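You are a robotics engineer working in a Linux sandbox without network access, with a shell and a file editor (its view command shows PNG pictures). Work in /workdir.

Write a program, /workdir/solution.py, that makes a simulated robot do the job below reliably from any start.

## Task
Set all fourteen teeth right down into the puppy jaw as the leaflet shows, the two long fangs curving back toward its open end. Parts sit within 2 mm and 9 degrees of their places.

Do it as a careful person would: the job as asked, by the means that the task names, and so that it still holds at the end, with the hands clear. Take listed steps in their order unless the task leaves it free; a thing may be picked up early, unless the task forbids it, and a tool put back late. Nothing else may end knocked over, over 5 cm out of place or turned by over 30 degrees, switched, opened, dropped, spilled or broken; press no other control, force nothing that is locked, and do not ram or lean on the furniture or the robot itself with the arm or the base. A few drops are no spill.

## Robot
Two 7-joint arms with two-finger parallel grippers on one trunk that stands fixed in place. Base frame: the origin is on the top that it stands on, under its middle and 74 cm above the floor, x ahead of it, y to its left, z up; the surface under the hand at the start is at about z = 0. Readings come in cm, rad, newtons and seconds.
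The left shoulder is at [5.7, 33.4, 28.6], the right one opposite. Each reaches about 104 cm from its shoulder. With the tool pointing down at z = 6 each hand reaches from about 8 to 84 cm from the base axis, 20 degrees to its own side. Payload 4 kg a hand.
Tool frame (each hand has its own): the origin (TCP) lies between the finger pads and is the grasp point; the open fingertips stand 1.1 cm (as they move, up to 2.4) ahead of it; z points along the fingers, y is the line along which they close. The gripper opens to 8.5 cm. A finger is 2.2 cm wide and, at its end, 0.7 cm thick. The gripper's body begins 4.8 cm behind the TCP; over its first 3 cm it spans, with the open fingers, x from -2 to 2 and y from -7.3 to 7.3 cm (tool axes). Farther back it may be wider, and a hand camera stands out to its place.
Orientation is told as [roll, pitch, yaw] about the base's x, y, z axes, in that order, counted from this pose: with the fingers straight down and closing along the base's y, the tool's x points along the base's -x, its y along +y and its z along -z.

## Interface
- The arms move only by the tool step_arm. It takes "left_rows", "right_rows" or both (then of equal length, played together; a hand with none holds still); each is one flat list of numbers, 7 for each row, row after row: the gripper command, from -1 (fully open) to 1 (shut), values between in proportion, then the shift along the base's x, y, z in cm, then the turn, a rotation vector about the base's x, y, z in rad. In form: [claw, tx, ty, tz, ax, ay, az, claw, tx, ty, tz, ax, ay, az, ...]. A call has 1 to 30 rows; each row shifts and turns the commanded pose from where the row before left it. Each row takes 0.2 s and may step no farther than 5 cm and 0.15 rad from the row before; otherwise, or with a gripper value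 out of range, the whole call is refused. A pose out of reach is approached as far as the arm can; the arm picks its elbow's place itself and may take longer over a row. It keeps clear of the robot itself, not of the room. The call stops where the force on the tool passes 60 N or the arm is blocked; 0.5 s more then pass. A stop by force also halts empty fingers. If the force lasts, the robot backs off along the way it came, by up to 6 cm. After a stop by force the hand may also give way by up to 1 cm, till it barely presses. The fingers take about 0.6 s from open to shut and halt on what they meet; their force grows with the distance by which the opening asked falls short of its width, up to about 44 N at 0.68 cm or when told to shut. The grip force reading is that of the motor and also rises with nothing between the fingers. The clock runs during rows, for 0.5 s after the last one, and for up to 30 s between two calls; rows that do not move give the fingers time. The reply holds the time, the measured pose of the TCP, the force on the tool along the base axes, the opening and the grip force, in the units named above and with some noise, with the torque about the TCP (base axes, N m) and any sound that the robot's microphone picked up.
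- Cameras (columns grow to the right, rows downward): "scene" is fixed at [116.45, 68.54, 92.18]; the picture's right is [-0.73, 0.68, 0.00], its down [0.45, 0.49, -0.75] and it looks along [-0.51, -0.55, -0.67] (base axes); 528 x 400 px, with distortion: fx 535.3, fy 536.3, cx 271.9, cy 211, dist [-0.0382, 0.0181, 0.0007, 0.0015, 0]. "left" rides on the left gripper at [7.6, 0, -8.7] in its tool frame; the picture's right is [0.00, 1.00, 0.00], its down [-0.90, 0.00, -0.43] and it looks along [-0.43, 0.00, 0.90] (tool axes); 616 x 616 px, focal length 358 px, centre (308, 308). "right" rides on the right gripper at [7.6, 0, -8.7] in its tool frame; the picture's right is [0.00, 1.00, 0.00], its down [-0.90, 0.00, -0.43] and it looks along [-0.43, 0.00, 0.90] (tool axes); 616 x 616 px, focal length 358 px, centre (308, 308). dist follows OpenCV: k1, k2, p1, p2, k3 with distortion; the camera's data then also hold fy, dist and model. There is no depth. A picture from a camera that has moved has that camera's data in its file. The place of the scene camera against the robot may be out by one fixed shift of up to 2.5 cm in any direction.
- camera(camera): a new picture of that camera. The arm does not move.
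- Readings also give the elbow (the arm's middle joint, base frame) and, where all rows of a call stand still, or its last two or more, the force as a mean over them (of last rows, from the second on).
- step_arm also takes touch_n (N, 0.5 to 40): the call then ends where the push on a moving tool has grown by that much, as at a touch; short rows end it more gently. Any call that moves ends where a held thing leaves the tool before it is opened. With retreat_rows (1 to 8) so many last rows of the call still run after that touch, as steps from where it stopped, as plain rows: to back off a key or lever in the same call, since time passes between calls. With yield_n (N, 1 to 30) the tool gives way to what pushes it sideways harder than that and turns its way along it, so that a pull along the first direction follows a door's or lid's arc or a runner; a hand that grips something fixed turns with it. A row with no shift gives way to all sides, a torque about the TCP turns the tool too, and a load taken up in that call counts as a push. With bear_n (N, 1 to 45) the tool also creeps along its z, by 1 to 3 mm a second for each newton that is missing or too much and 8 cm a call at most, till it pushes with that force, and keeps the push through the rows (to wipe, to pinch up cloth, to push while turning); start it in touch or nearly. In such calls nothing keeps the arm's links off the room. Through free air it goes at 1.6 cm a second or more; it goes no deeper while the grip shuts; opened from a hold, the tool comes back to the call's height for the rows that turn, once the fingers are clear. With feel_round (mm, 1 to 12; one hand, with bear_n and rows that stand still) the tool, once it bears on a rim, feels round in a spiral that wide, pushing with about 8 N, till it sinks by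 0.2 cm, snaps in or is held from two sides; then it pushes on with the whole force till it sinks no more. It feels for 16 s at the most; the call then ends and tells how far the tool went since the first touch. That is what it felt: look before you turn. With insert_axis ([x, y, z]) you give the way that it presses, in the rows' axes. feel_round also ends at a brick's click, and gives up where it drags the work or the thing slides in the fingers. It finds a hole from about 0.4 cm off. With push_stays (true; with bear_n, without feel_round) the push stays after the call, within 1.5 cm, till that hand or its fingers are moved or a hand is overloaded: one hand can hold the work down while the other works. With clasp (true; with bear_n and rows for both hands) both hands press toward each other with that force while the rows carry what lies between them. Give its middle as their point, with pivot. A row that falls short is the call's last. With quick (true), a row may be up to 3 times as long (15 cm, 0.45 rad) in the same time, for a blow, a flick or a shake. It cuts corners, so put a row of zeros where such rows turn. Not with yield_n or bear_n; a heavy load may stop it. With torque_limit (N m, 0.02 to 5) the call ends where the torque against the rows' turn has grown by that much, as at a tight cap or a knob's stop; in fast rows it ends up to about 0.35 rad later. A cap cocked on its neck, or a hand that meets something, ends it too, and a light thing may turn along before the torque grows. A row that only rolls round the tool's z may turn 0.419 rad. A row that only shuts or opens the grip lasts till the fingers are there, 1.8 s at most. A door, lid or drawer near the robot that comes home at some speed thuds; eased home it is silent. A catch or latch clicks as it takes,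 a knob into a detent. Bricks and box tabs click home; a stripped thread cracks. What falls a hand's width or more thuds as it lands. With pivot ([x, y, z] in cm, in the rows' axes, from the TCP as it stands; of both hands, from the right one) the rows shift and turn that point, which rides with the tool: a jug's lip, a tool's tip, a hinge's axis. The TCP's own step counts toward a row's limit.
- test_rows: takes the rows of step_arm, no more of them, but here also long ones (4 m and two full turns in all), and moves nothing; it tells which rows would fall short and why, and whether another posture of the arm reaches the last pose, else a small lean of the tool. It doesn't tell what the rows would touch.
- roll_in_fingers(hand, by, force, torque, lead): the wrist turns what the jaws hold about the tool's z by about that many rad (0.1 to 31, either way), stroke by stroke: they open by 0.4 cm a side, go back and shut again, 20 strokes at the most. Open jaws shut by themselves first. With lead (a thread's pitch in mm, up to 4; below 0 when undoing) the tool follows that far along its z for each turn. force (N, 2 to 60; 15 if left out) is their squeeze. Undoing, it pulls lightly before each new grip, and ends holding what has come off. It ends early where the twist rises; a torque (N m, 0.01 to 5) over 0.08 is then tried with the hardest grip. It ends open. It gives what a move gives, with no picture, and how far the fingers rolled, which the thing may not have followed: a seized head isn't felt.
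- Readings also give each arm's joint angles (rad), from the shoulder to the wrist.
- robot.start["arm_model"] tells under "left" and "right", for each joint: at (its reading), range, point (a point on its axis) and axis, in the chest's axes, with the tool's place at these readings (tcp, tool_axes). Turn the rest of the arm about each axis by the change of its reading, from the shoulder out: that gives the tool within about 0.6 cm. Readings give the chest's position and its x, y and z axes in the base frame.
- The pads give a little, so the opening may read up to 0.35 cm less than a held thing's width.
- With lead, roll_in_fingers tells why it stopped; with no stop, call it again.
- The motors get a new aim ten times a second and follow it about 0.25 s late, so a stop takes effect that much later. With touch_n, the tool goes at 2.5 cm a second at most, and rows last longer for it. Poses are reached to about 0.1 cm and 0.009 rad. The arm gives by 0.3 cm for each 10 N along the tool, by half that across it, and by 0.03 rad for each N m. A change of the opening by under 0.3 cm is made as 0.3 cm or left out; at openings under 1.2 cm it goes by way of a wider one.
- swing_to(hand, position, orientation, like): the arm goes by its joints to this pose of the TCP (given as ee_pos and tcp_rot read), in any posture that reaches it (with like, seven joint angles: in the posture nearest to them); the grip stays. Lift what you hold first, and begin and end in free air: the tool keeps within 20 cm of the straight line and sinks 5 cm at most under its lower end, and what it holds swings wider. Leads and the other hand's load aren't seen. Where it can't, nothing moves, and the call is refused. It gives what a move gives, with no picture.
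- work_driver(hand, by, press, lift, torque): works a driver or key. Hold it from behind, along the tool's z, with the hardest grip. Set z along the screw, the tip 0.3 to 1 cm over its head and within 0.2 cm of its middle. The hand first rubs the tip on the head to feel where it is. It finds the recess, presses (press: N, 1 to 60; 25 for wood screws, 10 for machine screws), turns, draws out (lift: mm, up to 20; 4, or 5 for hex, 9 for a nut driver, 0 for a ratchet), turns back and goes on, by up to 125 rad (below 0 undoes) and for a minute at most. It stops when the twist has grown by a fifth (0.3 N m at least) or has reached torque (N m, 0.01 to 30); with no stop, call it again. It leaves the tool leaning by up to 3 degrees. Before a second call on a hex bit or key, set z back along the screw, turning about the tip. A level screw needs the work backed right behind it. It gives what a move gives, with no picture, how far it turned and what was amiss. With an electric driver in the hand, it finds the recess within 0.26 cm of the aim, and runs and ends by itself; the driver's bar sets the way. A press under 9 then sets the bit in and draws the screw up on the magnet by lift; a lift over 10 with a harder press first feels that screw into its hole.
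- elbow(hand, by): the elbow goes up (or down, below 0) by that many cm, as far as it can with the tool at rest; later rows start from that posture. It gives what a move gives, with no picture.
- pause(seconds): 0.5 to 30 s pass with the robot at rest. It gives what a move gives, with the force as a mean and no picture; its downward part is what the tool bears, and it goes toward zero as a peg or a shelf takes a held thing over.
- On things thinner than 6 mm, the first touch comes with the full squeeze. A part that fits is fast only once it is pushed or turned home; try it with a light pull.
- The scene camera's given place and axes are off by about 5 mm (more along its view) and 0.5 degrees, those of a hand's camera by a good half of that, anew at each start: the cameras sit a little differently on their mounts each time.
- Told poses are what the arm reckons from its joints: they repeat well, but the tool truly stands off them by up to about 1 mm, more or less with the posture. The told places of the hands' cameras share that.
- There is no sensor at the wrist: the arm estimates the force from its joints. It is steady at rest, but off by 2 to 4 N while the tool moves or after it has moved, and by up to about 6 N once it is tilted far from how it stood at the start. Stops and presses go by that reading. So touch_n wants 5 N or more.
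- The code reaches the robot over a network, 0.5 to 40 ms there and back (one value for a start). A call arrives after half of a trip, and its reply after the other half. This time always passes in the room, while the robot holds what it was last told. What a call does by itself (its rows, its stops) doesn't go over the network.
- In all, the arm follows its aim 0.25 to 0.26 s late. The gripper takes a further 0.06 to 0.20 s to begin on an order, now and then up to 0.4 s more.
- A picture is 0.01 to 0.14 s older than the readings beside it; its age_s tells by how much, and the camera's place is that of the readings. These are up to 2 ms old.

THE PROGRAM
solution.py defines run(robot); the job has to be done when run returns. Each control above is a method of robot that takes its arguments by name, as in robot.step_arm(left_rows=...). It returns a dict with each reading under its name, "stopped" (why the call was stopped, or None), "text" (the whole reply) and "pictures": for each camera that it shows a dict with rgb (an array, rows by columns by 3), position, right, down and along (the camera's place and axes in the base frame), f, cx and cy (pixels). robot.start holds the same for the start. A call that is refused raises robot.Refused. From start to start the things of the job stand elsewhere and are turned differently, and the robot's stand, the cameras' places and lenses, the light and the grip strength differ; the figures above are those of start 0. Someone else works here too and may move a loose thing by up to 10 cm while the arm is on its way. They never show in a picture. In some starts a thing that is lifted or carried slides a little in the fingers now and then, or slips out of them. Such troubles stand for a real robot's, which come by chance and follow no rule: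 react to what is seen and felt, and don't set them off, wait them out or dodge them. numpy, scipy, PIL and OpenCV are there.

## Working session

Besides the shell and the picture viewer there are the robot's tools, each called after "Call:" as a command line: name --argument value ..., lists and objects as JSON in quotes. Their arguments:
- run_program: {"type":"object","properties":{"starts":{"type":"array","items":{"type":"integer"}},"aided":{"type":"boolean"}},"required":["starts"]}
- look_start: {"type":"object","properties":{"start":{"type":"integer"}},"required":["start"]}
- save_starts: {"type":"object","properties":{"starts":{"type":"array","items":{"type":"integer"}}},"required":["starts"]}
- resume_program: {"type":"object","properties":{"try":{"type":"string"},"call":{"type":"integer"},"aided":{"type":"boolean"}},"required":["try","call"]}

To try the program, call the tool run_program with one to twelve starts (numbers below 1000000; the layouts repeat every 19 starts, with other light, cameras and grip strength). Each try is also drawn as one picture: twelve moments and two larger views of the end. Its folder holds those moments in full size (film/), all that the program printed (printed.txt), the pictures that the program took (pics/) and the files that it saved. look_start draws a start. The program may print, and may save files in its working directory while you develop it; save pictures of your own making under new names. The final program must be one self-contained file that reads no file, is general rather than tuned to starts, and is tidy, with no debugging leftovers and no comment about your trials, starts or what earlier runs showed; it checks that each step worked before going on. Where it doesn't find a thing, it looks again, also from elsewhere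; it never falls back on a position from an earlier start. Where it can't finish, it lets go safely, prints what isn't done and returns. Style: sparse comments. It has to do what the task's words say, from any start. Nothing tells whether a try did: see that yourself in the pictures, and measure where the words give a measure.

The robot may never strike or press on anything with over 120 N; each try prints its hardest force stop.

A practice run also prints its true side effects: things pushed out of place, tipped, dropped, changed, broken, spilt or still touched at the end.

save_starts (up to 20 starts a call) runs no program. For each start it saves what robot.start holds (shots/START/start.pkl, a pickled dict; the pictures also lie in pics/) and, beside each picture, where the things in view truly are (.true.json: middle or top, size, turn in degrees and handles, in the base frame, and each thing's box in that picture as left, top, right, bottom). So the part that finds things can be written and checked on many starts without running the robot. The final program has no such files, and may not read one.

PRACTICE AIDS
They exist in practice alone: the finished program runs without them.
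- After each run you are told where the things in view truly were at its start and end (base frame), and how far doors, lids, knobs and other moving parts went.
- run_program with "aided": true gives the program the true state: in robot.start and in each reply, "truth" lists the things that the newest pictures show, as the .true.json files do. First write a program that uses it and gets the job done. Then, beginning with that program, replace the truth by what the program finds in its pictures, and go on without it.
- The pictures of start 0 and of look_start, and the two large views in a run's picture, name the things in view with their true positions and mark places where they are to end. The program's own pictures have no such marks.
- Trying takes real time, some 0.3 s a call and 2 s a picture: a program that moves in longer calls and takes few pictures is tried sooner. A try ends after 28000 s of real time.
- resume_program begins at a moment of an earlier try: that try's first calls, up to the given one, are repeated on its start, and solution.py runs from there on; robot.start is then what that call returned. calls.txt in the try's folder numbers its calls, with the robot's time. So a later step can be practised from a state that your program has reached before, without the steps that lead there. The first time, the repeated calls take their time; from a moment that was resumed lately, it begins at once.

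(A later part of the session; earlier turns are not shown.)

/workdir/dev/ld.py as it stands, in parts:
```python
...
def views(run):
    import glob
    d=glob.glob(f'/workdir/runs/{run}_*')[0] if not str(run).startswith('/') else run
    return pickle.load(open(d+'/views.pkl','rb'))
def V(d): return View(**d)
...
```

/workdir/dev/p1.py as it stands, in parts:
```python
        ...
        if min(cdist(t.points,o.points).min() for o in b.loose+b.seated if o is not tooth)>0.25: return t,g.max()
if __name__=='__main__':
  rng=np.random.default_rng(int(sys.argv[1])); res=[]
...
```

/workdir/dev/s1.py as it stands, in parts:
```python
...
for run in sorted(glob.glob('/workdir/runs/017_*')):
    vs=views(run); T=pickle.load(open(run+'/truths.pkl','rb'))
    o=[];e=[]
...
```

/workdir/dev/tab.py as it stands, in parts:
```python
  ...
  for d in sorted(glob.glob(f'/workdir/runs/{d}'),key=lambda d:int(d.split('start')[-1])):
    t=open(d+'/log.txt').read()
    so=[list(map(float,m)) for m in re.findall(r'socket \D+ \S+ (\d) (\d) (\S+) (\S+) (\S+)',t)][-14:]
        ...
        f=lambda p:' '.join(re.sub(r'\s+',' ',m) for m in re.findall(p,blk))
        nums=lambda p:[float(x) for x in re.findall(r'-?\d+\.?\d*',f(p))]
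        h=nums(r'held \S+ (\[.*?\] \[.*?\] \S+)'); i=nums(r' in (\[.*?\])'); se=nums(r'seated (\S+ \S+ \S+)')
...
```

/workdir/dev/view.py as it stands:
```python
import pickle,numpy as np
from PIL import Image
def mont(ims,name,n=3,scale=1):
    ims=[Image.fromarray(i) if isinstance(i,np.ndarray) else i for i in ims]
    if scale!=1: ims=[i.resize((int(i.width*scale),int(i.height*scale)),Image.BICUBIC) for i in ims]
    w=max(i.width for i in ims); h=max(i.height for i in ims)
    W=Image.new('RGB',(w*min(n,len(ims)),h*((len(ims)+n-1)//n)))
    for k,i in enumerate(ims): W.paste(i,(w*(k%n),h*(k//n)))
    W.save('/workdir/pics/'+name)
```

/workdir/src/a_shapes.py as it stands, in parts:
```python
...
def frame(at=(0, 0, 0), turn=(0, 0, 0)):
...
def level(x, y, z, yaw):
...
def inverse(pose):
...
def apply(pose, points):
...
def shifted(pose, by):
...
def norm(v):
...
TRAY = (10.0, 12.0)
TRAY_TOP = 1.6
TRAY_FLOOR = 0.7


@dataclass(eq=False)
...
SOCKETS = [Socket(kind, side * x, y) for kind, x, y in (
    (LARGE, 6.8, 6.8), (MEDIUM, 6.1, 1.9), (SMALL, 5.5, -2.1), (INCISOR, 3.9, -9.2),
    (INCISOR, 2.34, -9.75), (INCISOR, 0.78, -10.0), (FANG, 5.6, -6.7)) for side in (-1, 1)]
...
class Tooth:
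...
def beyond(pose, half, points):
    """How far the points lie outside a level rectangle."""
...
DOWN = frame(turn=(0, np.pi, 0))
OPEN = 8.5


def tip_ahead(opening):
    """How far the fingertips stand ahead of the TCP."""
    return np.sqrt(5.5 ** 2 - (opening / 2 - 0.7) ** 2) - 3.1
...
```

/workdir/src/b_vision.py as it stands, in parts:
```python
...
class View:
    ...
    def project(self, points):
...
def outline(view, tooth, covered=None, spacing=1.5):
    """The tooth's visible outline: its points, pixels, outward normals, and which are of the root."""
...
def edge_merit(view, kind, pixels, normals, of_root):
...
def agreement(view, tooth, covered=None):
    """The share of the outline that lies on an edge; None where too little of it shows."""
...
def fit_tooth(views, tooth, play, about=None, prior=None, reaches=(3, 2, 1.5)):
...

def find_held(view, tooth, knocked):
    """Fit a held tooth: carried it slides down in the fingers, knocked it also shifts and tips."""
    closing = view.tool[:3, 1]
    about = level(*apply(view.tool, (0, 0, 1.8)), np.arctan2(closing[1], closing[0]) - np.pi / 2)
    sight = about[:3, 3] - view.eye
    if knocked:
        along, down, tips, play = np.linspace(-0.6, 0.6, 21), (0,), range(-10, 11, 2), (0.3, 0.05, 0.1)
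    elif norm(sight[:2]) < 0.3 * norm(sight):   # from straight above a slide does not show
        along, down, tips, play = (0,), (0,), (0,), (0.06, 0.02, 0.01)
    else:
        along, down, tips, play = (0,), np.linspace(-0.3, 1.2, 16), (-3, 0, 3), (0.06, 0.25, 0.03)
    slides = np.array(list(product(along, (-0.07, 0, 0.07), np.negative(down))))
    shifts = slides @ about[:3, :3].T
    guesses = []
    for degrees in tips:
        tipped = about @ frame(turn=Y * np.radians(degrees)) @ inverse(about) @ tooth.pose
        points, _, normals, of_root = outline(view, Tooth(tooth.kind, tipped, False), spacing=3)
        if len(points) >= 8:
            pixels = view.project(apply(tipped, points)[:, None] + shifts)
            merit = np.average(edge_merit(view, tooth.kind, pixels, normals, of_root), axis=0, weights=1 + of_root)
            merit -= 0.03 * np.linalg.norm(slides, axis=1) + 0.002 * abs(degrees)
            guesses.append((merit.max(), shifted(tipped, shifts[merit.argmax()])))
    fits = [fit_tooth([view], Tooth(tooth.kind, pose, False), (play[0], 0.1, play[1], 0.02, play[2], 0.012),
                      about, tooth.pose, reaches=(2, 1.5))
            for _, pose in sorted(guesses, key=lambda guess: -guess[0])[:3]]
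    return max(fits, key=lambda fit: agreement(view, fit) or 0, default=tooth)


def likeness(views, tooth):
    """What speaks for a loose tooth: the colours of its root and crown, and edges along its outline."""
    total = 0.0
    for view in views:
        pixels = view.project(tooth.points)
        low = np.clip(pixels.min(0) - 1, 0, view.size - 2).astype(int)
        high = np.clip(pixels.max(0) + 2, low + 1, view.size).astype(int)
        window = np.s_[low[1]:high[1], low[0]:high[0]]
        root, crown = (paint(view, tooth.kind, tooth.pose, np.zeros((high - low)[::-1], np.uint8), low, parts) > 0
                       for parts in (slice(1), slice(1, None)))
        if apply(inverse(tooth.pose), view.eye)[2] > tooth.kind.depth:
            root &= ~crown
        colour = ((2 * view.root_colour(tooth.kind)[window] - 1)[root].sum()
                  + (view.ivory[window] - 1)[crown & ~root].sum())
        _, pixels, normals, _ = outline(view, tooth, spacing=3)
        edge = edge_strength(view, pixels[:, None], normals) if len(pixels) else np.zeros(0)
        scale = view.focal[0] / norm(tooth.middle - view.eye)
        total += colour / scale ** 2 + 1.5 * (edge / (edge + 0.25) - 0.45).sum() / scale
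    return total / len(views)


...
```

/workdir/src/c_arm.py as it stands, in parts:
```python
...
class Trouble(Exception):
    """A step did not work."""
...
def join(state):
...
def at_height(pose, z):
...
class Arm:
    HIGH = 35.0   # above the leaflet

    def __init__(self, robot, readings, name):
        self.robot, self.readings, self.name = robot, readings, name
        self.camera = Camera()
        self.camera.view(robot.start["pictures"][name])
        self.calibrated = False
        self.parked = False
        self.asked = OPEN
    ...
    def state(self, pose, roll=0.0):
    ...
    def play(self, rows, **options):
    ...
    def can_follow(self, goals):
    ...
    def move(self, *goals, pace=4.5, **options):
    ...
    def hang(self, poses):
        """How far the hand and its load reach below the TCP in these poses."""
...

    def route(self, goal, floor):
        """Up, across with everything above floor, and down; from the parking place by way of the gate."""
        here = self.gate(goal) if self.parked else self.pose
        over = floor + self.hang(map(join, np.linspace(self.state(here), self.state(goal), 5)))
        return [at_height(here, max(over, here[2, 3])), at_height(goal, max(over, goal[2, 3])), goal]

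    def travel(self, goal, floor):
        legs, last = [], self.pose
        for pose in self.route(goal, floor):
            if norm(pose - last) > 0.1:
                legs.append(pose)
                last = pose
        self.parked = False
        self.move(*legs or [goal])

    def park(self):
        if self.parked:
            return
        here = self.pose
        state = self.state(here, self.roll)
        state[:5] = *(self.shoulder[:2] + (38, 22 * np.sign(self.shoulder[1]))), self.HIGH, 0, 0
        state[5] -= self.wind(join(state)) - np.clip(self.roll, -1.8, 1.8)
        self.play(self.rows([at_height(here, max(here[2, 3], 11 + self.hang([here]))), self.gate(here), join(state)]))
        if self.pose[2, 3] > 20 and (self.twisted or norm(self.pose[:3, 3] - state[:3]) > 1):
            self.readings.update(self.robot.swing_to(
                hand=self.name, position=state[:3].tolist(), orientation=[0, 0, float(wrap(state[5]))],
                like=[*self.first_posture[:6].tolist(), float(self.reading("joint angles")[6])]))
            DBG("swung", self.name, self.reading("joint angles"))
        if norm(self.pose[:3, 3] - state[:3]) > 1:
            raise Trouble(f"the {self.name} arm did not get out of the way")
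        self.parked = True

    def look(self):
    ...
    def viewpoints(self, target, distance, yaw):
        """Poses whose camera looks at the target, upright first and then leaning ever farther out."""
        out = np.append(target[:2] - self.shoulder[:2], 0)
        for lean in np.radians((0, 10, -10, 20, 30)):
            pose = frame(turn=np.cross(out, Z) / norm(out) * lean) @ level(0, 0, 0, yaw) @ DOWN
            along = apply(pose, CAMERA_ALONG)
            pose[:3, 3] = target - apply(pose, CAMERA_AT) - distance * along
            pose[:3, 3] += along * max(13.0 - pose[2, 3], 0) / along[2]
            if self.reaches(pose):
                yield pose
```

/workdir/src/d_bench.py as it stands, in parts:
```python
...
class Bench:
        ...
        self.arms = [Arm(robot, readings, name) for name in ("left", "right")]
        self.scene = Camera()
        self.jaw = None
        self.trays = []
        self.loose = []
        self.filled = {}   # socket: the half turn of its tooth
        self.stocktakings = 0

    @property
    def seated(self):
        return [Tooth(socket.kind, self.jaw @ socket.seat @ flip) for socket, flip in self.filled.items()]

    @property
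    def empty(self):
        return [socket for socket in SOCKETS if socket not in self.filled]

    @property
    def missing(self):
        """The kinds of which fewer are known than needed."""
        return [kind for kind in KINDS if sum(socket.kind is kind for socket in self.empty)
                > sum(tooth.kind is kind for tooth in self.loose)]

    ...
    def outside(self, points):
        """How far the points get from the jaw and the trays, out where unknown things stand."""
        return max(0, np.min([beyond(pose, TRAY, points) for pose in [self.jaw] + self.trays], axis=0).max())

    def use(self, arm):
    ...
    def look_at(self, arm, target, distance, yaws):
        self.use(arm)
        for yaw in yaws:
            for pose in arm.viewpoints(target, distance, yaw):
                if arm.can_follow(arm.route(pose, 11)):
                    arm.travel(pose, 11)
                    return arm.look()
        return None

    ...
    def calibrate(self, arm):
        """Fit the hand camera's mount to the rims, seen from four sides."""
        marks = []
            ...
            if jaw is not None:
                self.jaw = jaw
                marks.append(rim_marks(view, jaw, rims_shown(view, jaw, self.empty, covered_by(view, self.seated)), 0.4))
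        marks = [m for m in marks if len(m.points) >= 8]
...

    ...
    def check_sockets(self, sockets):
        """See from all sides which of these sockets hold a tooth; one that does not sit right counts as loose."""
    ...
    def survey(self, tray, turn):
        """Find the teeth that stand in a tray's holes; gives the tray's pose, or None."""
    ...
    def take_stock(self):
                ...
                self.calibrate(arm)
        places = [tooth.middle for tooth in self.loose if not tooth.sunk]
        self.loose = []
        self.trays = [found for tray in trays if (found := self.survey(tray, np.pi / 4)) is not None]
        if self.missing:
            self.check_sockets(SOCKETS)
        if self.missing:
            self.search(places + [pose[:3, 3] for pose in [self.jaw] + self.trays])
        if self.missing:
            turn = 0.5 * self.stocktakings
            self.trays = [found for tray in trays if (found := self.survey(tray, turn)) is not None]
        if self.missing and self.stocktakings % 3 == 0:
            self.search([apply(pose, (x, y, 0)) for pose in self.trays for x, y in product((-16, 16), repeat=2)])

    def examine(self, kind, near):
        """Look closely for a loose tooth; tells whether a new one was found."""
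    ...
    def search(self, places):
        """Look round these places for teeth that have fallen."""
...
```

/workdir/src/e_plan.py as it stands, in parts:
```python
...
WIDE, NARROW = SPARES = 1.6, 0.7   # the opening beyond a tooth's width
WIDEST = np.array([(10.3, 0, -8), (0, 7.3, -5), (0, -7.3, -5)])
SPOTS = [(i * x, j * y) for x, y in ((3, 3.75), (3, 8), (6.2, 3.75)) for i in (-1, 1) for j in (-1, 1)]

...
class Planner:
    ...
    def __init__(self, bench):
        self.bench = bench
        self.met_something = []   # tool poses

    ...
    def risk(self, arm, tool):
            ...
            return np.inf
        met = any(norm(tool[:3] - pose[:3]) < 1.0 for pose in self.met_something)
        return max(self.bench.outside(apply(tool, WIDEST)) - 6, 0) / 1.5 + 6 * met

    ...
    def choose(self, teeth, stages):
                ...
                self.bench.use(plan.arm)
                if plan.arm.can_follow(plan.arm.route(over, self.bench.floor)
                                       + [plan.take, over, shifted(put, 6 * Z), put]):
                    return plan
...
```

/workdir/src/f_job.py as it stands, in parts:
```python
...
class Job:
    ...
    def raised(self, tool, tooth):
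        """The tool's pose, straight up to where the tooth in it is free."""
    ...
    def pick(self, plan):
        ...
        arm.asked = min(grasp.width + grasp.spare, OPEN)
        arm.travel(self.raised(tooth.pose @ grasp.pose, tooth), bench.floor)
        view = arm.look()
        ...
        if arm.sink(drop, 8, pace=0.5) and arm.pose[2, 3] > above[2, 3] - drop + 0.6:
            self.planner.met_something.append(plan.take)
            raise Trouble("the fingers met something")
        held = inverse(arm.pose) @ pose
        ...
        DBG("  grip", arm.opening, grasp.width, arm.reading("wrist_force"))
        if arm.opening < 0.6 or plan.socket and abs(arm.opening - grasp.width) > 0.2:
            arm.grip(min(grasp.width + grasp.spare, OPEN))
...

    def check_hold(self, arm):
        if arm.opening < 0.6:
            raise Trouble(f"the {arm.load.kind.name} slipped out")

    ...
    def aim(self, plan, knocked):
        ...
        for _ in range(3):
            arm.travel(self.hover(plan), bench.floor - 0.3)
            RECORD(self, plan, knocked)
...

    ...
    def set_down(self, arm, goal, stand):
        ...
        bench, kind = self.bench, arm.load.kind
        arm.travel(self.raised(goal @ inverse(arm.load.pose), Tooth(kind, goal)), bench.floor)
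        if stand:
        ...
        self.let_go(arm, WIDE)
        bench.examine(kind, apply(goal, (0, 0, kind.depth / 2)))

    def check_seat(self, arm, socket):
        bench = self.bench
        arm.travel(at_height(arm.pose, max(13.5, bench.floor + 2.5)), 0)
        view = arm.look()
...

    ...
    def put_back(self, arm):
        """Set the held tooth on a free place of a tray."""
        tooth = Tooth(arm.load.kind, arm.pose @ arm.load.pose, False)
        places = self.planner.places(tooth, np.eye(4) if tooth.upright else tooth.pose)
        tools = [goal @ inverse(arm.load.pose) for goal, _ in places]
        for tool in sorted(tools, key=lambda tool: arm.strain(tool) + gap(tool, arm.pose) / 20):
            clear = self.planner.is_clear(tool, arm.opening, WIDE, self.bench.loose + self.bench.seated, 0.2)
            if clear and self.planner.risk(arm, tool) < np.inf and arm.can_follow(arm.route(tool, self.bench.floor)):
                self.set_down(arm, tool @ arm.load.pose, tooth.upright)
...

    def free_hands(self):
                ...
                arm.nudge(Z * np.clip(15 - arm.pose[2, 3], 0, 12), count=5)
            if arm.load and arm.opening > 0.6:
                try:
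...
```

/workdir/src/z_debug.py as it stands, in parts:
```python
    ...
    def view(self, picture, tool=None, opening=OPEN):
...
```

```bash
cd /workdir && cat > dev/h1.py <<'E'
import sys,glob,re
from ld import *
np.set_printoptions(precision=2,suppress=True,linewidth=200,floatmode='fixed',sign=' ')
def still(view, tooth, play=(0.1,0.1,0.03,0.02,0.03,0.012)):
    closing = view.tool[:3, 1]
    about = level(*apply(view.tool, (0, 0, 1.8)), np.arctan2(closing[1], closing[0]) - np.pi / 2)
    slides = np.array(list(product(np.linspace(-0.2,0.2,9), (-0.07, 0, 0.07), (0,))))
    shifts = slides @ about[:3, :3].T
    guesses=[]
    for degrees in (-3,0,3):
        tipped = about @ frame(turn=Y * np.radians(degrees)) @ inverse(about) @ tooth.pose
        points, _, normals, of_root = outline(view, Tooth(tooth.kind, tipped, False), spacing=3)
        pixels = view.project(apply(tipped, points)[:, None] + shifts)
        merit = np.average(edge_merit(view, tooth.kind, pixels, normals, of_root), axis=0, weights=1 + of_root)
        merit -= 0.03 * np.linalg.norm(slides, axis=1) + 0.002 * abs(degrees)
        guesses.append((merit.max(), shifted(tipped, shifts[merit.argmax()])))
    fits=[fit_tooth([view], Tooth(tooth.kind, pose, False), play, about, tooth.pose, reaches=(2, 1.5)) for _,pose in guesses]
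    return max(fits,key=lambda f:agreement(view,f) or 0)
if __name__=='__main__':
  for d in sorted(glob.glob('/workdir/runs/'+sys.argv[1])):
    vs=pickle.load(open(d+'/views.pkl','rb')); rs=pickle.load(open(d+'/records.pkl','rb')); ts=pickle.load(open(d+'/truths.pkl','rb'))
    log=open(d+'/log.txt').read()
    print(d)
    for r in rs:
        if r['knocked']: continue
        v=V(vs[r['view']]); k=SOCKETS[r['socket']].kind
        t=Tooth(k,v.tool@r['held'],False)
        A=still(v,t); B=find_held(v,t,False)
        loc=lambda f:(inverse(v.tool)@f.pose-r['held'])[:3,3]
        p=k.points; c=(p.max(0)+p.min(0))/2
        tt=[np.array(x.get('centre',x.get('middle'))) for x in ts[r['view']] if 'tooth' in x['name']]
        tc=min(tt,key=lambda x:norm(x-apply(t.pose,c)))
        err=lambda f:(tc-apply(f.pose,c))@v.tool[:3,:3]
        m=re.search(r'\[view %d\].*?\n.*?\n\s*in (\[.*?\])'%r['view'],log)
        i=np.array([float(x) for x in re.findall(r'-?\d+\.?\d*',m.group(1))])@v.tool[:3,:3] if m else None
        print(f"{r['view']:3d} {k.name[:3]} {r['arm'][0]} A",loc(A),f"{agreement(v,A):.2f} B",loc(B),f"{agreement(v,B):.2f}",'e0',err(t),'in',i)
E
cd dev && python3 h1.py '018_*'
```

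```text
/workdir/runs/018_start16
 16 lar l A [-0.03 -0.00 -0.01] 0.85 B [-0.03 -0.00 -0.01] 0.86 e0 [-0.04  0.02 -0.10] in [ 0.02  0.07  0.02]
 19 lar r A [ 0.09 -0.04  0.00] 0.83 B [ 0.06 -0.04  0.07] 0.87 e0 [ 0.09 -0.02  0.04] in [ 0.04 -0.06  0.04]
 22 med r A [ 0.08 -0.03  0.03] 0.80 B [ 0.00 -0.02  0.18] 0.89 e0 [ 0.12 -0.01  0.03] in [-0.01 -0.03  0.14]
 25 med l A [ 0.02  0.00 -0.00] 0.80 B [ 0.03  0.00 -0.00] 0.79 e0 [-0.05  0.01  0.01] in [ 0.04  0.03 -0.02]
 28 sma l A [ 0.08 -0.02  0.02] 0.87 B [ 0.04 -0.02  0.11] 0.86 e0 [ 0.06 -0.03  0.06] in [ 0.03  0.05  0.03]
 31 sma r A [ 0.06 -0.02  0.02] 0.75 B [ 0.01 -0.01  0.12] 0.79 e0 [ 0.03 -0.04 -0.00] in [-0.01 -0.04  0.08]
 34 inc r A [ 0.04 -0.04  0.02] 0.73 B [-0.02 -0.04  0.12] 0.79 e0 [-0.01  0.02 -0.02] in [-0.07 -0.01  0.17]
 37 inc r A [ 0.10 -0.01  0.00] 0.83 B [ 0.06 -0.01  0.07] 0.81 e0 [-0.08  0.04  0.07] in [-0.00  0.02 -0.01]
 40 inc r A [ 0.01 -0.00 -0.00] 0.76 B [ 0.01 -0.00  0.00] 0.77 e0 [-0.06 -0.01  0.04] in [ 0.03  0.02 -0.07]
 43 inc l A [-0.03  0.02  0.02] 0.94 B [-0.06  0.02  0.11] 0.95 e0 [ 0.08  0.01 -0.07] in [-0.03 -0.00  0.10]
 46 inc l A [-0.06 -0.05  0.01] 0.94 B [-0.07 -0.06  0.04] 0.94 e0 [ 0.01 -0.08 -0.02] in [ 0.01  0.02  0.08]
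 49 inc l A [-0.08  0.03  0.02] 0.95 B [-0.09  0.03  0.05] 0.96 e0 [-0.09  0.02 -0.05] in [ 0.02 -0.03  0.05]
 52 fan l A [-0.07 -0.08  0.05] 0.90 B [-0.09 -0.08  0.11] 0.93 e0 [-0.05 -0.05 -0.08] in [-0.08 -0.01 -0.25]
 55 fan r A [-0.04 -0.03 -0.01] 0.82 B [-0.02 -0.04 -0.07] 0.80 e0 [-0.00  0.03  0.00] in [ 0.04 -0.01 -0.09]
/workdir/runs/018_start20
 16 lar r A [ 0.04  0.10  0.05] 0.75 B [-0.01  0.10  0.18] 0.87 e0 [-0.06  0.02  0.11] in [-0.01 -0.03  0.10]
 19 lar l A [-0.05  0.06  0.04] 0.78 B [-0.07  0.07  0.11] 0.83 e0 [-0.03  0.03 -0.02] in [-0.03  0.03  0.07]
 22 med l A [ 0.01  0.04  0.04] 0.70 B [-0.09  0.04  0.20] 0.75 e0 [-0.07 -0.03  0.15] in [ 0.05  0.03  0.05]
 25 med r A [ 0.02  0.07  0.01] 0.63 B [-0.04  0.08  0.11] 0.83 e0 [-0.04  0.07 -0.02] in [-0.01  0.00  0.07]
 28 sma r A [-0.01  0.04  0.01] 0.89 B [-0.02  0.04  0.02] 0.92 e0 [-0.08 -0.03 -0.03] in [ 0.02 -0.03 -0.01]
 31 sma l A [-0.08 -0.03 -0.00] 0.81 B [-0.06 -0.04 -0.04] 0.80 e0 [-0.16 -0.03  0.03] in [ 0.03  0.02 -0.10]
 34 inc l A [ 0.06  0.07  0.02] 0.80 B [-0.04  0.07  0.23] 0.85 e0 [ 0.06  0.05 -0.01] in [-0.06 -0.04  0.21]
 37 inc r A [-0.04  0.07  0.02] 0.89 B [-0.08  0.07  0.11] 0.94 e0 [ 0.09 -0.02  0.02] in [-0.02  0.04  0.10]
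 40 inc r A [ 0.03  0.01 -0.00] 0.87 B [-0.06  0.02  0.15] 0.90 e0 [ 0.12  0.01  0.05] in [-0.00  0.02  0.14]
 43 inc r A [ 0.07  0.05  0.01] 0.79 B [-0.06  0.03  0.23] 0.87 e0 [ 0.03 -0.01  0.06] in [-0.00  0.01  0.14]
 46 inc r A [ 0.02  0.06  0.02] 0.86 B [-0.02  0.06  0.12] 0.86 e0 [ 0.13  0.05 -0.10] in [-0.00  0.05  0.19]
 49 inc l A [-0.03 -0.01  0.01] 0.82 B [-0.16 -0.01  0.23] 0.87 e0 [-0.01  0.02  0.01] in [-0.04 -0.05  0.15]
 52 fan l A [-0.13  0.05  0.09] 0.77 B [-0.17  0.05  0.21] 0.85 e0 [-0.16 -0.06  0.09] in [-0.03  0.02  0.16]
 55 fan r A [-0.04  0.01  0.02] 0.44 B [-0.01  0.03 -0.02] 0.42 e0 [-0.10  0.11 -0.00] in [ 0.02 -0.05 -0.04]
/workdir/runs/018_start21
 16 lar r A [ 0.04 -0.02  0.03] 0.64 B [-0.03 -0.03  0.18] 0.76 e0 [-0.01  0.01  0.03] in [-0.05 -0.02  0.17]
 19 lar l A [-0.01 -0.03 -0.00] 0.57 B [ 0.05 -0.14  1.36] 0.86 e0 [-0.08 -0.11  1.69] in [ 0.11  0.03 -0.44]
 22 med l A [ 0.04 -0.01  0.02] 0.79 B [-0.06 -0.02  0.21] 0.86 e0 [ 0.01 -0.01 -0.03] in [-0.01  0.06 -1.20]
 26 med l A [-0.00  0.01  0.02] 0.72 B [-0.10  0.02  0.21] 0.77 e0 [-0.07 -0.01  0.09] in [-0.02 -0.00  0.08]
 29 sma l A [ 0.02  0.05  0.03] 0.90 B [-0.03  0.05  0.13] 0.93 e0 [-0.10  0.06  0.15] in [ 0.06  0.01  0.00]
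 32 sma r A [ 0.04  0.02  0.00] 0.64 B [ 0.03  0.02  0.01] 0.67 e0 [-0.00 -0.02  0.05] in [ 0.06  0.06 -0.20]
 35 inc r A [-0.04 -0.05  0.02] 0.83 B [-0.08 -0.05  0.09] 0.82 e0 [-0.12 -0.00 -0.03] in [ 0.00  0.00  0.10]
 38 inc r A [ 0.02 -0.00  0.02] 0.80 B [-0.06 -0.00  0.16] 0.80 e0 [-0.09  0.01  0.14] in [ 0.04  0.02  0.07]
 41 inc r A [ 0.02 -0.02  0.01] 0.74 B [ 0.00 -0.02  0.04] 0.76 e0 [-0.15 -0.02 -0.03] in [ 0.03  0.03 -0.01]
 44 inc l A [ 0.02 -0.04  0.02] 0.85 B [-0.03 -0.04  0.13] 0.85 e0 [ 0.05  0.03 -0.03] in [-0.06 -0.02  0.15]
 47 inc l A [-0.16  0.03  0.02] 0.80 B [-0.16  0.03  0.01] 0.83 e0 [-0.06  0.05 -0.04] in [ 0.03  0.01  0.04]
 50 inc l A [-0.05 -0.03 -0.01] 0.78 B [-0.11 -0.02  0.08] 0.86 e0 [-0.01  0.02 -0.02] in [ 0.02 -0.02  0.04]
 53 fan l A [-0.16  0.05  0.04] 0.77 B [ 0.02  0.02 -0.30] 0.64 e0 [-0.23  0.04 -0.05] in None
 85 fan r A [ 0.05 -0.07  0.04] 0.73 B [ 0.01 -0.07  0.15] 0.79 e0 [ 0.11  0.09  0.03] in [-0.03 -0.01  0.17]
 88 fan l A [-0.14 -0.00  0.04] 0.70 B [-0.15 -0.01  0.07] 0.71 e0 [-0.32 -0.04  0.10] in [-0.00  0.01 -0.06]
/workdir/runs/018_start22
 16 lar l A [ 0.02  0.04  0.05] 0.75 B [-0.02  0.02  0.18] 0.81 e0 [ 0.06 -0.02  0.11] in [-0.01  0.03  0.08]
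 19 lar r A [ 0.01  0.03  0.03] 0.87 B [-0.02  0.03  0.08] 0.86 e0 [ 0.06  0.03  0.05] in [ 0.02 -0.03  0.07]
 22 med r A [-0.02  0.05  0.01] 0.92 B [-0.05  0.06  0.06] 0.96 e0 [ 0.06 -0.00  0.03] in [ 0.00  0.01  0.06]
 25 med l A [ 0.03  0.03  0.03] 0.77 B [-0.06  0.02  0.22] 0.89 e0 [ 0.06  0.04  0.14] in [ 0.00  0.01  0.12]
 28 sma l A [ 0.06  0.03  0.01] 0.95 B [ 0.04  0.03  0.06] 0.93 e0 [ 0.09 -0.01 -0.03] in [-0.03  0.02  0.06]
 31 sma r A [ 0.06  0.02  0.01] 0.91 B [ 0.04  0.02  0.04] 0.89 e0 [ 0.11 -0.06 -0.01] in [ 0.02 -0.01  0.01]
 34 inc r A [-0.13 -0.02  0.01] 0.78 B [-0.01 -0.01 -0.20] 0.81 e0 [-0.09  0.09 -0.04] in None
 56 inc r A [ 0.17 -0.06  0.02] 0.78 B [ 0.04 -0.06  0.28] 0.80 e0 [ 0.07  0.04  0.11] in [-0.05  0.02  0.17]
 59 inc r A [-0.07  0.02  0.01] 0.81 B [-0.10  0.02  0.06] 0.81 e0 [-0.08  0.06 -0.03] in [-0.00  0.03  0.06]
 62 inc r A [-0.05 -0.07  0.01] 0.88 B [-0.08 -0.07  0.08] 0.88 e0 [-0.04 -0.00  0.05] in [-0.01  0.03  0.07]
 65 inc r A [-0.02 -0.03  0.01] 0.82 B [-0.06 -0.03  0.07] 0.87 e0 [ 0.07  0.05 -0.09] in [-0.02  0.06  0.10]
 68 inc r A [ 0.02 -0.04  0.01] 0.82 B [-0.05 -0.03  0.14] 0.85 e0 [-0.02 -0.01 -0.02] in [-0.01  0.02  0.08]
 71 inc r A [-0.08 -0.03 -0.01] 0.73 B [-0.05 -0.02 -0.07] 0.77 e0 [-0.03 -0.01 -0.02] in [ 0.06  0.04 -0.09]
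 74 fan r A [-0.03  0.06  0.05] 0.89 B [-0.05  0.06  0.09] 0.90 e0 [-0.03  0.06  0.01] in [-0.02 -0.03  0.05]
 77 fan l A [-0.12  0.01  0.06] 0.85 B [-0.16  0.00  0.16] 0.86 e0 [-0.09 -0.01  0.02] in [-0.05  0.02  0.15]
/workdir/runs/018_start24
 12 lar l A [-0.00  0.02 -0.00] 0.89 B [ 0.01  0.01 -0.02] 0.89 e0 [-0.10  0.04  0.10] in [ 0.04 -0.02 -0.06]
 15 lar l A [ 0.04 -0.09  0.01] 0.76 B [ 0.03 -0.09  0.01] 0.76 e0 [ 0.01  0.05  0.09] in [ 0.01 -0.05 -0.04]
 18 med l A [ 0.03  0.04  0.03] 0.89 B [-0.02  0.04  0.12] 0.92 e0 [ 0.04  0.03  0.06] in [-0.00  0.01  0.05]
 21 med l A [-0.05  0.00  0.00] 0.68 B [ 0.02  0.02  0.01] 0.61 e0 [ 0.03  0.03 -0.00] in [ 0.00 -0.02  0.05]
 24 sma l A [-0.02  0.03 -0.01] 0.89 B [-0.01  0.04 -0.02] 0.89 e0 [ 0.03  0.04 -0.05] in [ 0.03 -0.01 -0.00]
 27 sma l A [-0.04  0.04  0.01] 0.82 B [-0.06  0.04  0.06] 0.86 e0 [ 0.00  0.06  0.05] in [ 0.01  0.01  0.03]
 30 inc l A [ 0.05  0.04  0.01] 0.80 B [-0.06  0.03  0.19] 0.88 e0 [-0.08  0.06  0.11] in [ 0.04  0.03  0.08]
 33 inc l A [-0.06  0.00  0.01] 0.78 B [-0.08  0.00  0.04] 0.84 e0 [-0.07 -0.03 -0.01] in [ 0.01  0.04 -0.01]
 36 inc l A [ 0.04  0.03  0.02] 0.80 B [-0.05  0.03  0.19] 0.89 e0 [-0.02  0.07  0.13] in [-0.00  0.03  0.06]
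 39 inc l A [-0.03 -0.04 -0.01] 0.80 B [-0.05 -0.04 -0.01] 0.79 e0 [-0.10 -0.09 -0.01] in [ 0.05  0.00 -0.03]
 42 inc l A [-0.05  0.04  0.01] 0.90 B [-0.08  0.05  0.06] 0.89 e0 [-0.13  0.06  0.03] in [ 0.07  0.01 -0.02]
 45 inc l A [ 0.01 -0.04  0.01] 0.81 B [-0.12 -0.03  0.26] 0.86 e0 [-0.06 -0.02  0.09] in [-0.05 -0.03  0.14]
 48 fan l A [-0.05  0.05  0.05] 0.83 B [-0.07  0.04  0.10] 0.83 e0 [-0.07  0.06 -0.07] in [-0.04 -0.01  0.13]
 51 fan l A [-0.01  0.04  0.02] 0.76 B [-0.07  0.02 -0.03] 0.72 e0 [-0.09  0.02 -0.07] in [ 0.01  0.06  0.02]
/workdir/runs/018_start25
 21 lar r A [-0.00  0.03  0.00] 0.57 B [-0.12  0.02  0.26] 0.64 e0 [-0.11 -0.15  0.27] in [ 0.01  0.02 -0.01]
 24 lar r A [-0.07  0.03  0.07] 0.74 B [-0.10  0.03  0.13] 0.77 e0 [-0.03 -0.15  0.05] in [-0.08  0.02 -0.08]
 27 med r A [ 0.05 -0.05  0.01] 0.76 B [ 0.03 -0.06  0.04] 0.76 e0 [ 0.02 -0.22  0.06] in [ 0.04 -0.01 -0.01]
 30 med r A [ 0.02  0.06  0.03] 0.79 B [-0.02  0.06  0.11] 0.79 e0 [-0.15 -0.11  0.11] in [ 0.02 -0.03 -0.04]
 33 sma r A [-0.04  0.07  0.00] 0.74 B [-0.05  0.07  0.01] 0.74 e0 [-0.13 -0.10 -0.00] in [ 0.05  0.01 -0.04]
 36 sma r A [-0.01  0.05  0.00] 0.73 B [-0.01  0.05  0.01] 0.72 e0 [-0.03 -0.08  0.01] in [-0.01  0.04  0.00]
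 39 inc r A [ 0.06  0.01  0.03] 0.77 B [-0.05  0.03  0.24] 0.84 e0 [-0.04  0.02  0.00] in [-0.09 -0.04  0.23]
 42 inc r A [-0.03 -0.09  0.04] 0.76 B [-0.11 -0.09  0.21] 0.83 e0 [-0.21 -0.03  0.05] in [-0.03 -0.03  0.20]
 45 inc r A [-0.04  0.09  0.03] 0.83 B [-0.09  0.09  0.13] 0.83 e0 [-0.13  0.09 -0.12] in [-0.01 -0.06  0.17]
 48 inc r A [-0.06  0.04  0.01] 0.74 B [-0.13  0.03  0.14] 0.78 e0 [ 0.04  0.08 -0.02] in [-0.05  0.00  0.09]
 51 inc r A [-0.00  0.07  0.02] 0.78 B [-0.09  0.07  0.17] 0.81 e0 [ 0.12 -0.00  0.00] in [-0.06  0.06  0.18]
 54 inc r A [ 0.05 -0.02  0.04] 0.81 B [-0.03 -0.02  0.22] 0.84 e0 [-0.07  0.03 -0.06] in [ 0.00 -0.02  0.21]
 57 fan r A [ 0.08  0.05  0.07] 0.78 B [-0.03  0.02  0.27] 0.84 e0 [ 0.24 -0.14 -0.06] in [-0.23 -0.02 -1.65]
 63 fan r A [ 0.19  0.04  0.05] 0.69 B [ 0.05  0.06  0.36] 0.71 e0 [ 0.16 -0.11  0.00] in [-0.09 -0.03  0.24]
```

```bash
cd /workdir && cat > dev/mv.py <<'E'
import pickle,glob,sys,numpy as np
for d in sorted(glob.glob('/workdir/runs/'+sys.argv[1])):
    try: ts=pickle.load(open(d+'/truths.pkl','rb'))
    except Exception as e: continue
    last={}
    out=[]
    for i,t in enumerate(ts):
        for x in t or []:
            if 'tooth' in x['name']: continue
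            c=np.array(x.get('centre',x.get('middle')))
            ks=[k for k in last if k[0]==x['name'] and np.linalg.norm(last[k]-c)<14]
            if ks:
                k=ks[0]
                if np.linalg.norm(last[k]-c)>0.35: out.append((i,x['name'],last[k].tolist(),c.tolist())); last[k]=c
            else: last[(x['name'],len(last))]=c
    print(d[14:],len(ts),out[:4])
E
python3 dev/mv.py '01*' | cut -c1-250; head -12 runs/018_start25/log.txt | cut -c1-200
```

```text
010_start1 57 []
010_start2 57 []
010_start3 58 []
010_start4 58 []
011_start10 59 []
011_start11 13 []
011_start12 57 []
011_start5 51 []
011_start6 57 []
011_start7 57 []
011_start8 57 []
011_start9 57 []
012_start0 217 []
014_start0 844 []
014_start11 667 [(387, 'puppy jaw leaflet', [20.7, 1.2, 13.3], [15.3, 3.0, 13.3])]
015_start11 430 []
015_start5 214 []
016_start11 152 []
016_start5 182 [(30, 'puppy jaw leaflet', [38.6, 49.5, 13.3], [38.3, 49.8, 13.3]), (55, 'puppy jaw leaflet', [38.3, 49.8, 13.3], [37.8, 50.1, 13.3])]
017_start13 63 []
017_start14 65 []
017_start15 61 []
017_start16 126 []
017_start17 63 []
017_start18 61 []
017_start25 140 []
017_start29 62 []
018_start16 61 []
018_start20 61 []
018_start21 94 []
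018_start22 83 []
018_start24 57 []
018_start25 69 []
[view 0]
[view 1]
[view 2]
[view 3]
[view 4]
[view 5]
[view 6]
calibrate left [14, 13, 11, 14] (array([-0.27,  0.09,  0.64]), array([-0.39,  0.2 , -0.21]), array([38.79,  4.34,  4.41]), -23.568908916861947)
[view 7]
[view 8]
[view 9]
[view 10]
```

```bash
cd /workdir && cp -r src src_v2 && python3 - <<'E'
import re
def sub(path, old, new, count=1):
    s=open(path).read()
    assert s.count(old)>=1, (path, old)
    assert count==0 or s.count(old)==count, (path, old, s.count(old))
    open(path,'w').write(s.replace(old,new))

# --- shapes
sub('src/a_shapes.py','''TRAY_FLOOR = 0.7
''','''TRAY_FLOOR = 0.7
LEAFLET_TOP = 28.0
''')
sub('src/a_shapes.py','''    @property
    def upright(self):''','''    @property
    def root(self):
        return apply(self.pose, (0, 0, self.kind.depth / 2))

    @property
    def upright(self):''')
sub('src/a_shapes.py','''OPEN = 8.5

''','''OPEN = 8.5
EMPTY = 0.2   # fingers that shut farther hold nothing
BULGES = np.array([(10.3, 2.6, -7), (10.3, -2.6, -7), (0, 7.3, -4.8), (0, -7.3, -4.8)])   # camera and palm

''')

# --- held fit
s=open('src/b_vision.py').read()
a=s.index('def find_held'); b=s.index('def likeness')
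s=s[:a]+'''def fit_held(view, tooth, along, down, tips, play):
    """Try the tooth at these shifts along the pads and downward, tipped by these angles, and fit the best."""
    closing = view.tool[:3, 1]
    about = level(*apply(view.tool, (0, 0, 1.8)), np.arctan2(closing[1], closing[0]) - np.pi / 2)
    slides = np.array(list(product(along, (-0.07, 0, 0.07), np.negative(down))))
    shifts = slides @ about[:3, :3].T
    guesses = []
    for degrees in tips:
        tipped = about @ frame(turn=Y * np.radians(degrees)) @ inverse(about) @ tooth.pose
        points, _, normals, of_root = outline(view, Tooth(tooth.kind, tipped, False), spacing=3)
        if len(points) >= 8:
            pixels = view.project(apply(tipped, points)[:, None] + shifts)
            merit = np.average(edge_merit(view, tooth.kind, pixels, normals, of_root), axis=0, weights=1 + of_root)
            merit -= 0.03 * np.linalg.norm(slides, axis=1) + 0.002 * abs(degrees)
            guesses.append((merit.max(), shifted(tipped, shifts[merit.argmax()])))
    fits = [fit_tooth([view], Tooth(tooth.kind, pose, False), (play[0], 0.1, play[1], 0.02, play[2], 0.012),
                      about, tooth.pose, reaches=(2, 1.5))
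            for _, pose in sorted(guesses, key=lambda guess: -guess[0])[:3]]
    return max(fits, key=lambda fit: agreement(view, fit) or 0, default=tooth)


def find_held(view, tooth, knocked):
    """Fit a held tooth: carried it may slide down in the fingers, knocked it also shifts and tips."""
    if knocked:
        return fit_held(view, tooth, np.linspace(-0.6, 0.6, 21), (0,), range(-10, 11, 2), (0.3, 0.05, 0.1))
    firm = fit_held(view, tooth, np.linspace(-0.2, 0.2, 9), (0,), (-3, 0, 3), (0.1, 0.05, 0.03))
    sight = apply(view.tool, (0, 0, 1.8)) - view.eye
    if norm(sight[:2]) < 0.3 * norm(sight):   # from straight above a slide does not show
        return firm
    slid = fit_held(view, tooth, (0,), np.arange(0.3, 2.05, 0.1), (-3, 0, 3), (0.08, 1.0, 0.03))
    if tooth.pose[2, 3] - slid.pose[2, 3] < 0.4:
        return firm
    return max(firm, slid, key=lambda fit: agreement(view, fit) or 0)


'''+s[b:]
open('src/b_vision.py','w').write(s)

# --- arm
sub('src/c_arm.py','''    HIGH = 35.0   # above the leaflet''','''    HIGH = LEAFLET_TOP + 7''')
s=open('src/c_arm.py').read()
a=s.index('    def travel'); b=s.index('    def park')
s=s[:a]+'''    def follow(self, route):
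        legs, last = [], self.pose
        for pose in route:
            if norm(pose - last) > 0.1:
                legs.append(pose)
                last = pose
        self.parked = False
        self.move(*legs or route[-1:])

'''+s[b:]
s=s.replace('''        over = floor + self.hang(map(join, np.linspace(self.state(here), self.state(goal), 5)))
''','''        over = floor + self.hang(self.between(here, goal))
''').replace('''    def route(self''','''    def between(self, start, goal):
        return [join(state) for state in np.linspace(self.state(start), self.state(goal), 12)]

    def route(self''').replace('np.radians((0, 10, -10, 20, 30))','np.radians((0, 10, -10, 20, -20, 30))')
open('src/c_arm.py','w').write(s)

# --- bench
sub('src/d_bench.py','''        """How far the points get from the jaw and the trays, out where unknown things stand."""
        return max(0, np.min([beyond(pose, TRAY, points) for pose in [self.jaw] + self.trays], axis=0).max())
''','''        """How far the points are from the jaw and the trays, out where other things stand."""
        return np.maximum(np.min([beyond(pose, TRAY, points) for pose in [self.jaw] + self.trays], axis=0), 0)

    def overhang(self, tool):
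        """How far the hand reaches to where the leaflet may stand: close by, and leaning away."""
        points = apply(tool, BULGES)
        heights = points[:, 2]
        return (self.outside(points) - 3.5 - 0.36 * heights)[heights < LEAFLET_TOP].max(initial=0)

    def route(self, arm, goal, floor):
        for height in np.linspace(floor, LEAFLET_TOP - 4, 6):
            route = arm.route(goal, height)
            if not any(map(self.overhang, arm.between(*route[:2]))):
                break
        return route

    def travel(self, arm, goal, floor):
        route = self.route(arm, goal, floor)
        if self.overhang(goal):
            arm.follow(route[:2])
            arm.move(goal, pace=1.0, touch_n=6)
        else:
            arm.follow(route)
''')
sub('src/d_bench.py','''        for yaw in yaws:
            for pose in arm.viewpoints(target, distance, yaw):
                if arm.can_follow(arm.route(pose, 11)):
                    arm.travel(pose, 11)
                    return arm.look()
''','''        for farther, yaw in product((0, 6, 13, 22), yaws):
            for pose in arm.viewpoints(target, distance + farther, yaw):
                if not self.overhang(pose) and arm.can_follow(self.route(arm, pose, 11)):
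                    self.travel(arm, pose, 11)
                    return arm.look()
''')
sub('src/d_bench.py','''        self.jaw = jaw
        arms = [''','''        self.jaw, self.trays = jaw, trays
        arms = [''')
sub('src/d_bench.py','''        places = [tooth.middle for tooth in self.loose if not tooth.sunk]
        self.loose = []
        self.trays = [found for tray in trays if (found := self.survey(tray, np.pi / 4)) is not None]
        if self.missing:
            self.check_sockets(SOCKETS)
        if self.missing:
            self.search(places + [pose[:3, 3] for pose in [self.jaw] + self.trays])
        if self.missing:
            turn = 0.5 * self.stocktakings
            self.trays = [found for tray in trays if (found := self.survey(tray, turn)) is not None]
''','''        astray, self.loose = [tooth for tooth in self.loose if not tooth.sunk], []
        self.trays = [found for tray in trays if (found := self.survey(tray, np.pi / 4)) is not None]
        for tooth in astray:
            if tooth.kind in self.missing:
                self.examine(tooth.kind, tooth.root)
        if self.missing:
            self.check_sockets(SOCKETS)
        if self.missing:
            self.search([pose[:3, 3] for pose in [tooth.pose for tooth in astray] + [self.jaw] + self.trays])
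        if self.missing:
            self.trays, turn = trays, 0.5 * self.stocktakings
            self.trays = [found for tray in trays if (found := self.survey(tray, turn)) is not None]
''')

# --- plan
sub('src/e_plan.py','''WIDEST = np.array([(10.3, 0, -8), (0, 7.3, -5), (0, -7.3, -5)])
''','')
sub('src/e_plan.py','''        self.met_something = []   # tool poses''','''        self.tried = []   # the tool's poses at earlier grasps''')
sub('src/e_plan.py','''        met = any(norm(tool[:3] - pose[:3]) < 1.0 for pose in self.met_something)
        return max(self.bench.outside(apply(tool, WIDEST)) - 6, 0) / 1.5 + 6 * met''','''        return 1.5 * self.bench.overhang(tool) + 6 * sum(norm(tool[:3] - pose[:3]) < 1.0 for pose in self.tried)''')
sub('src/e_plan.py','''plan.arm.route(over, self.bench.floor)
''','''self.bench.route(plan.arm, over, self.bench.floor)
''')

# --- job
sub('src/f_job.py','''        arm.travel(self.raised(tooth.pose @ grasp.pose, tooth), bench.floor)''','''        self.planner.tried.append(plan.take)
        bench.travel(arm, self.raised(plan.take, tooth), bench.floor)''')
sub('src/f_job.py','''            self.planner.met_something.append(plan.take)
''','')
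sub('src/f_job.py','''        if arm.opening < 0.6 or plan''','''        if arm.opening < 0.6 or plan''')
sub('src/f_job.py','''        if arm.opening < 0.6:
            raise Trouble(f"the {arm.load''','''        if arm.opening < EMPTY:
            raise Trouble(f"the {arm.load''')
sub('src/f_job.py','arm.opening > 0.6','arm.opening > EMPTY',2)
sub('src/f_job.py','arm.travel(self.hover','bench.travel(arm, self.hover')
sub('src/f_job.py','arm.travel(self.raised(goal','bench.travel(arm, self.raised(goal')
sub('src/f_job.py','''arm.travel(at_height(arm.pose, max(13.5, bench.floor + 2.5)), 0)''','''arm.move(at_height(arm.pose, max(13.5, bench.floor + 2.5)))''')
sub('src/f_job.py','''arm.can_follow(arm.route(tool, self.bench.floor))''','''arm.can_follow(bench.route(arm, tool, bench.floor))''')
sub('src/f_job.py','''        tooth = Tooth(arm.load.kind, arm.pose @ arm.load.pose, False)
        places''','''        bench, tooth = self.bench, Tooth(arm.load.kind, arm.pose @ arm.load.pose, False)
        places''')
sub('src/f_job.py','self.bench.loose + self.bench.seated, 0.2)','bench.loose + bench.seated, 0.2)')
sub('src/f_job.py','''bench.examine(kind, apply(goal, (0, 0, kind.depth / 2)))''','''bench.examine(kind, Tooth(kind, goal).root)''')
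E
grep -n "travel(\|outside(" src/*.py; ./mk.sh; cat dev/p1.py | head -50
```

```text
src/d_bench.py:43:    def outside(self, points):
src/d_bench.py:51:        return (self.outside(points) - 3.5 - 0.36 * heights)[heights < LEAFLET_TOP].max(initial=0)
src/d_bench.py:60:    def travel(self, arm, goal, floor):
src/d_bench.py:82:                    self.travel(arm, pose, 11)
src/d_bench.py:285:                if 0.15 < area < 9 and self.outside(point) < 30:
src/d_bench.py:286:                    found.append((min(area, 1.5) - self.outside(point) / 15, kind, point))
src/e_plan.py:112:        if wrist[2] < 30 and self.bench.outside(wrist) > 8:
src/f_job.py:22:        bench.travel(arm, self.raised(plan.take, tooth), bench.floor)
src/f_job.py:79:            bench.travel(arm, self.hover(plan), bench.floor - 0.3)
src/f_job.py:114:        bench.travel(arm, self.raised(goal @ inverse(arm.load.pose), Tooth(kind, goal)), bench.floor)
from fake import *
def setup(n, done, rng):
    T={}
    for c in ['scene','left','right']:
        for t in json.load(open(f'/workdir/shots/{n}/pics/000_{c}.true.json'))['things']: T[(t['name'],tuple(t['centre']))]=t
    T=list(T.values())
    job=Job(Fake(n)); b=job.bench
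    J=[t for t in T if t['name']=='puppy jaw'][0]
    b.jaw=level(*J['centre'][:2],GUM_TOP,np.radians(J['yaw']))
    K={'large':LARGE,'mediu':MEDIUM,'small':SMALL,'incis':INCISOR,'canin':FANG}
    b.loose=[Tooth(K[t['name'][:5]],level(*t['centre'][:2],TRAY_FLOOR,np.radians(t['yaw']))) for t in T if 'tooth' in t['name']]
    b.trays=[level(*t.pose[:2,3],1.5,heading(t.pose)) for t in b.loose if t.kind is LARGE]
    for a in b.arms:
        a.calibrated=norm(b.jaw[:2,3]-a.shoulder[:2])<68; a.parked=True
    order=[0,1,2,3,4,5,6,8,10,11,9,7,12,13]
    for k in order[:done]:
        s=SOCKETS[k]; b.filled[s]=np.eye(4); b.loose.remove([t for t in b.loose if t.kind is s.kind][0])
    s=SOCKETS[order[done]]
    ts=[t for t in b.loose if t.kind is s.kind]
    return job,ts[rng.integers(len(ts))],s
def fallen(b,tooth,s,rng):
    while True:
        a,c=tooth.pose[:2,3],apply(b.jaw,s.mouth)[:2]
        xy=a+(c-a)*rng.uniform(0,1)+rng.normal(0,4,2)
        stand=rng.random()<0.12
        pose=level(0,0,0,rng.uniform(0,6.3))@frame(turn=Y*(0 if stand else np.radians(rng.choice([82,90,105,118]))))@level(0,0,0,rng.choice([0,np.pi,0,np.pi,np.pi/2,-np.pi/2]))
        pose=shifted(pose,np.r_[xy,0]-apply(pose,Z*tooth.kind.top/2))
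        p=apply(pose,tooth.kind.points); g=b.ground(p)
        if np.ptp(g)>0.3: continue
        t=Tooth(tooth.kind,shifted(pose,Z*(g-p[:,2]).max()),False)
        if min(cdist(t.points,o.points).min() for o in b.loose+b.seated if o is not tooth)>0.25: return t,g.max()
if __name__=='__main__':
  rng=np.random.default_rng(int(sys.argv[1])); res=[]
  for i in range(int(sys.argv[2])):
    n=int(rng.integers(19)); done=int(rng.integers(14))
    job,tooth,s=setup(n,done,rng); b=job.bench
    t,g=fallen(b,tooth,s,rng); b.loose[b.loose.index(tooth)]=t
    t0=time.time(); path=''; first=t
    for k in range(4):
        plan=job.planner.choose([t],(0,1,2) if t.upright else (1,2))
        if plan is None: path+='X'; break
        if plan.socket: path+='0'; break
        stage=1 if plan.goal[2,2]>0.9 else 2; path+=str(stage)
        pose=plan.goal
        if stage==2:
            pose=shifted(on_tray(t.kind,flattened(pose),apply(pose,Z*t.kind.top/2)),-0.08*Z)
        t2=Tooth(t.kind,pose,False); b.loose[b.loose.index(t)]=t2; t=t2
    res.append(path)
    if 'X' in path or time.time()-t0>15 or len(path)>3: print(i,n,done,t.kind.name[:5],path,f'{time.time()-t0:.0f}s g={g:.1f}','jaw-frame',apply(inverse(b.jaw),first.middle)[:2],'axis',(inverse(b.jaw)@first.pose)[:3,2],'up',first.pose[2,:3],'tray',round(min(beyond(tr,TRAY,first.middle) for tr in b.trays),1),flush=True)
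  import collections; print(collections.Counter(res))
```

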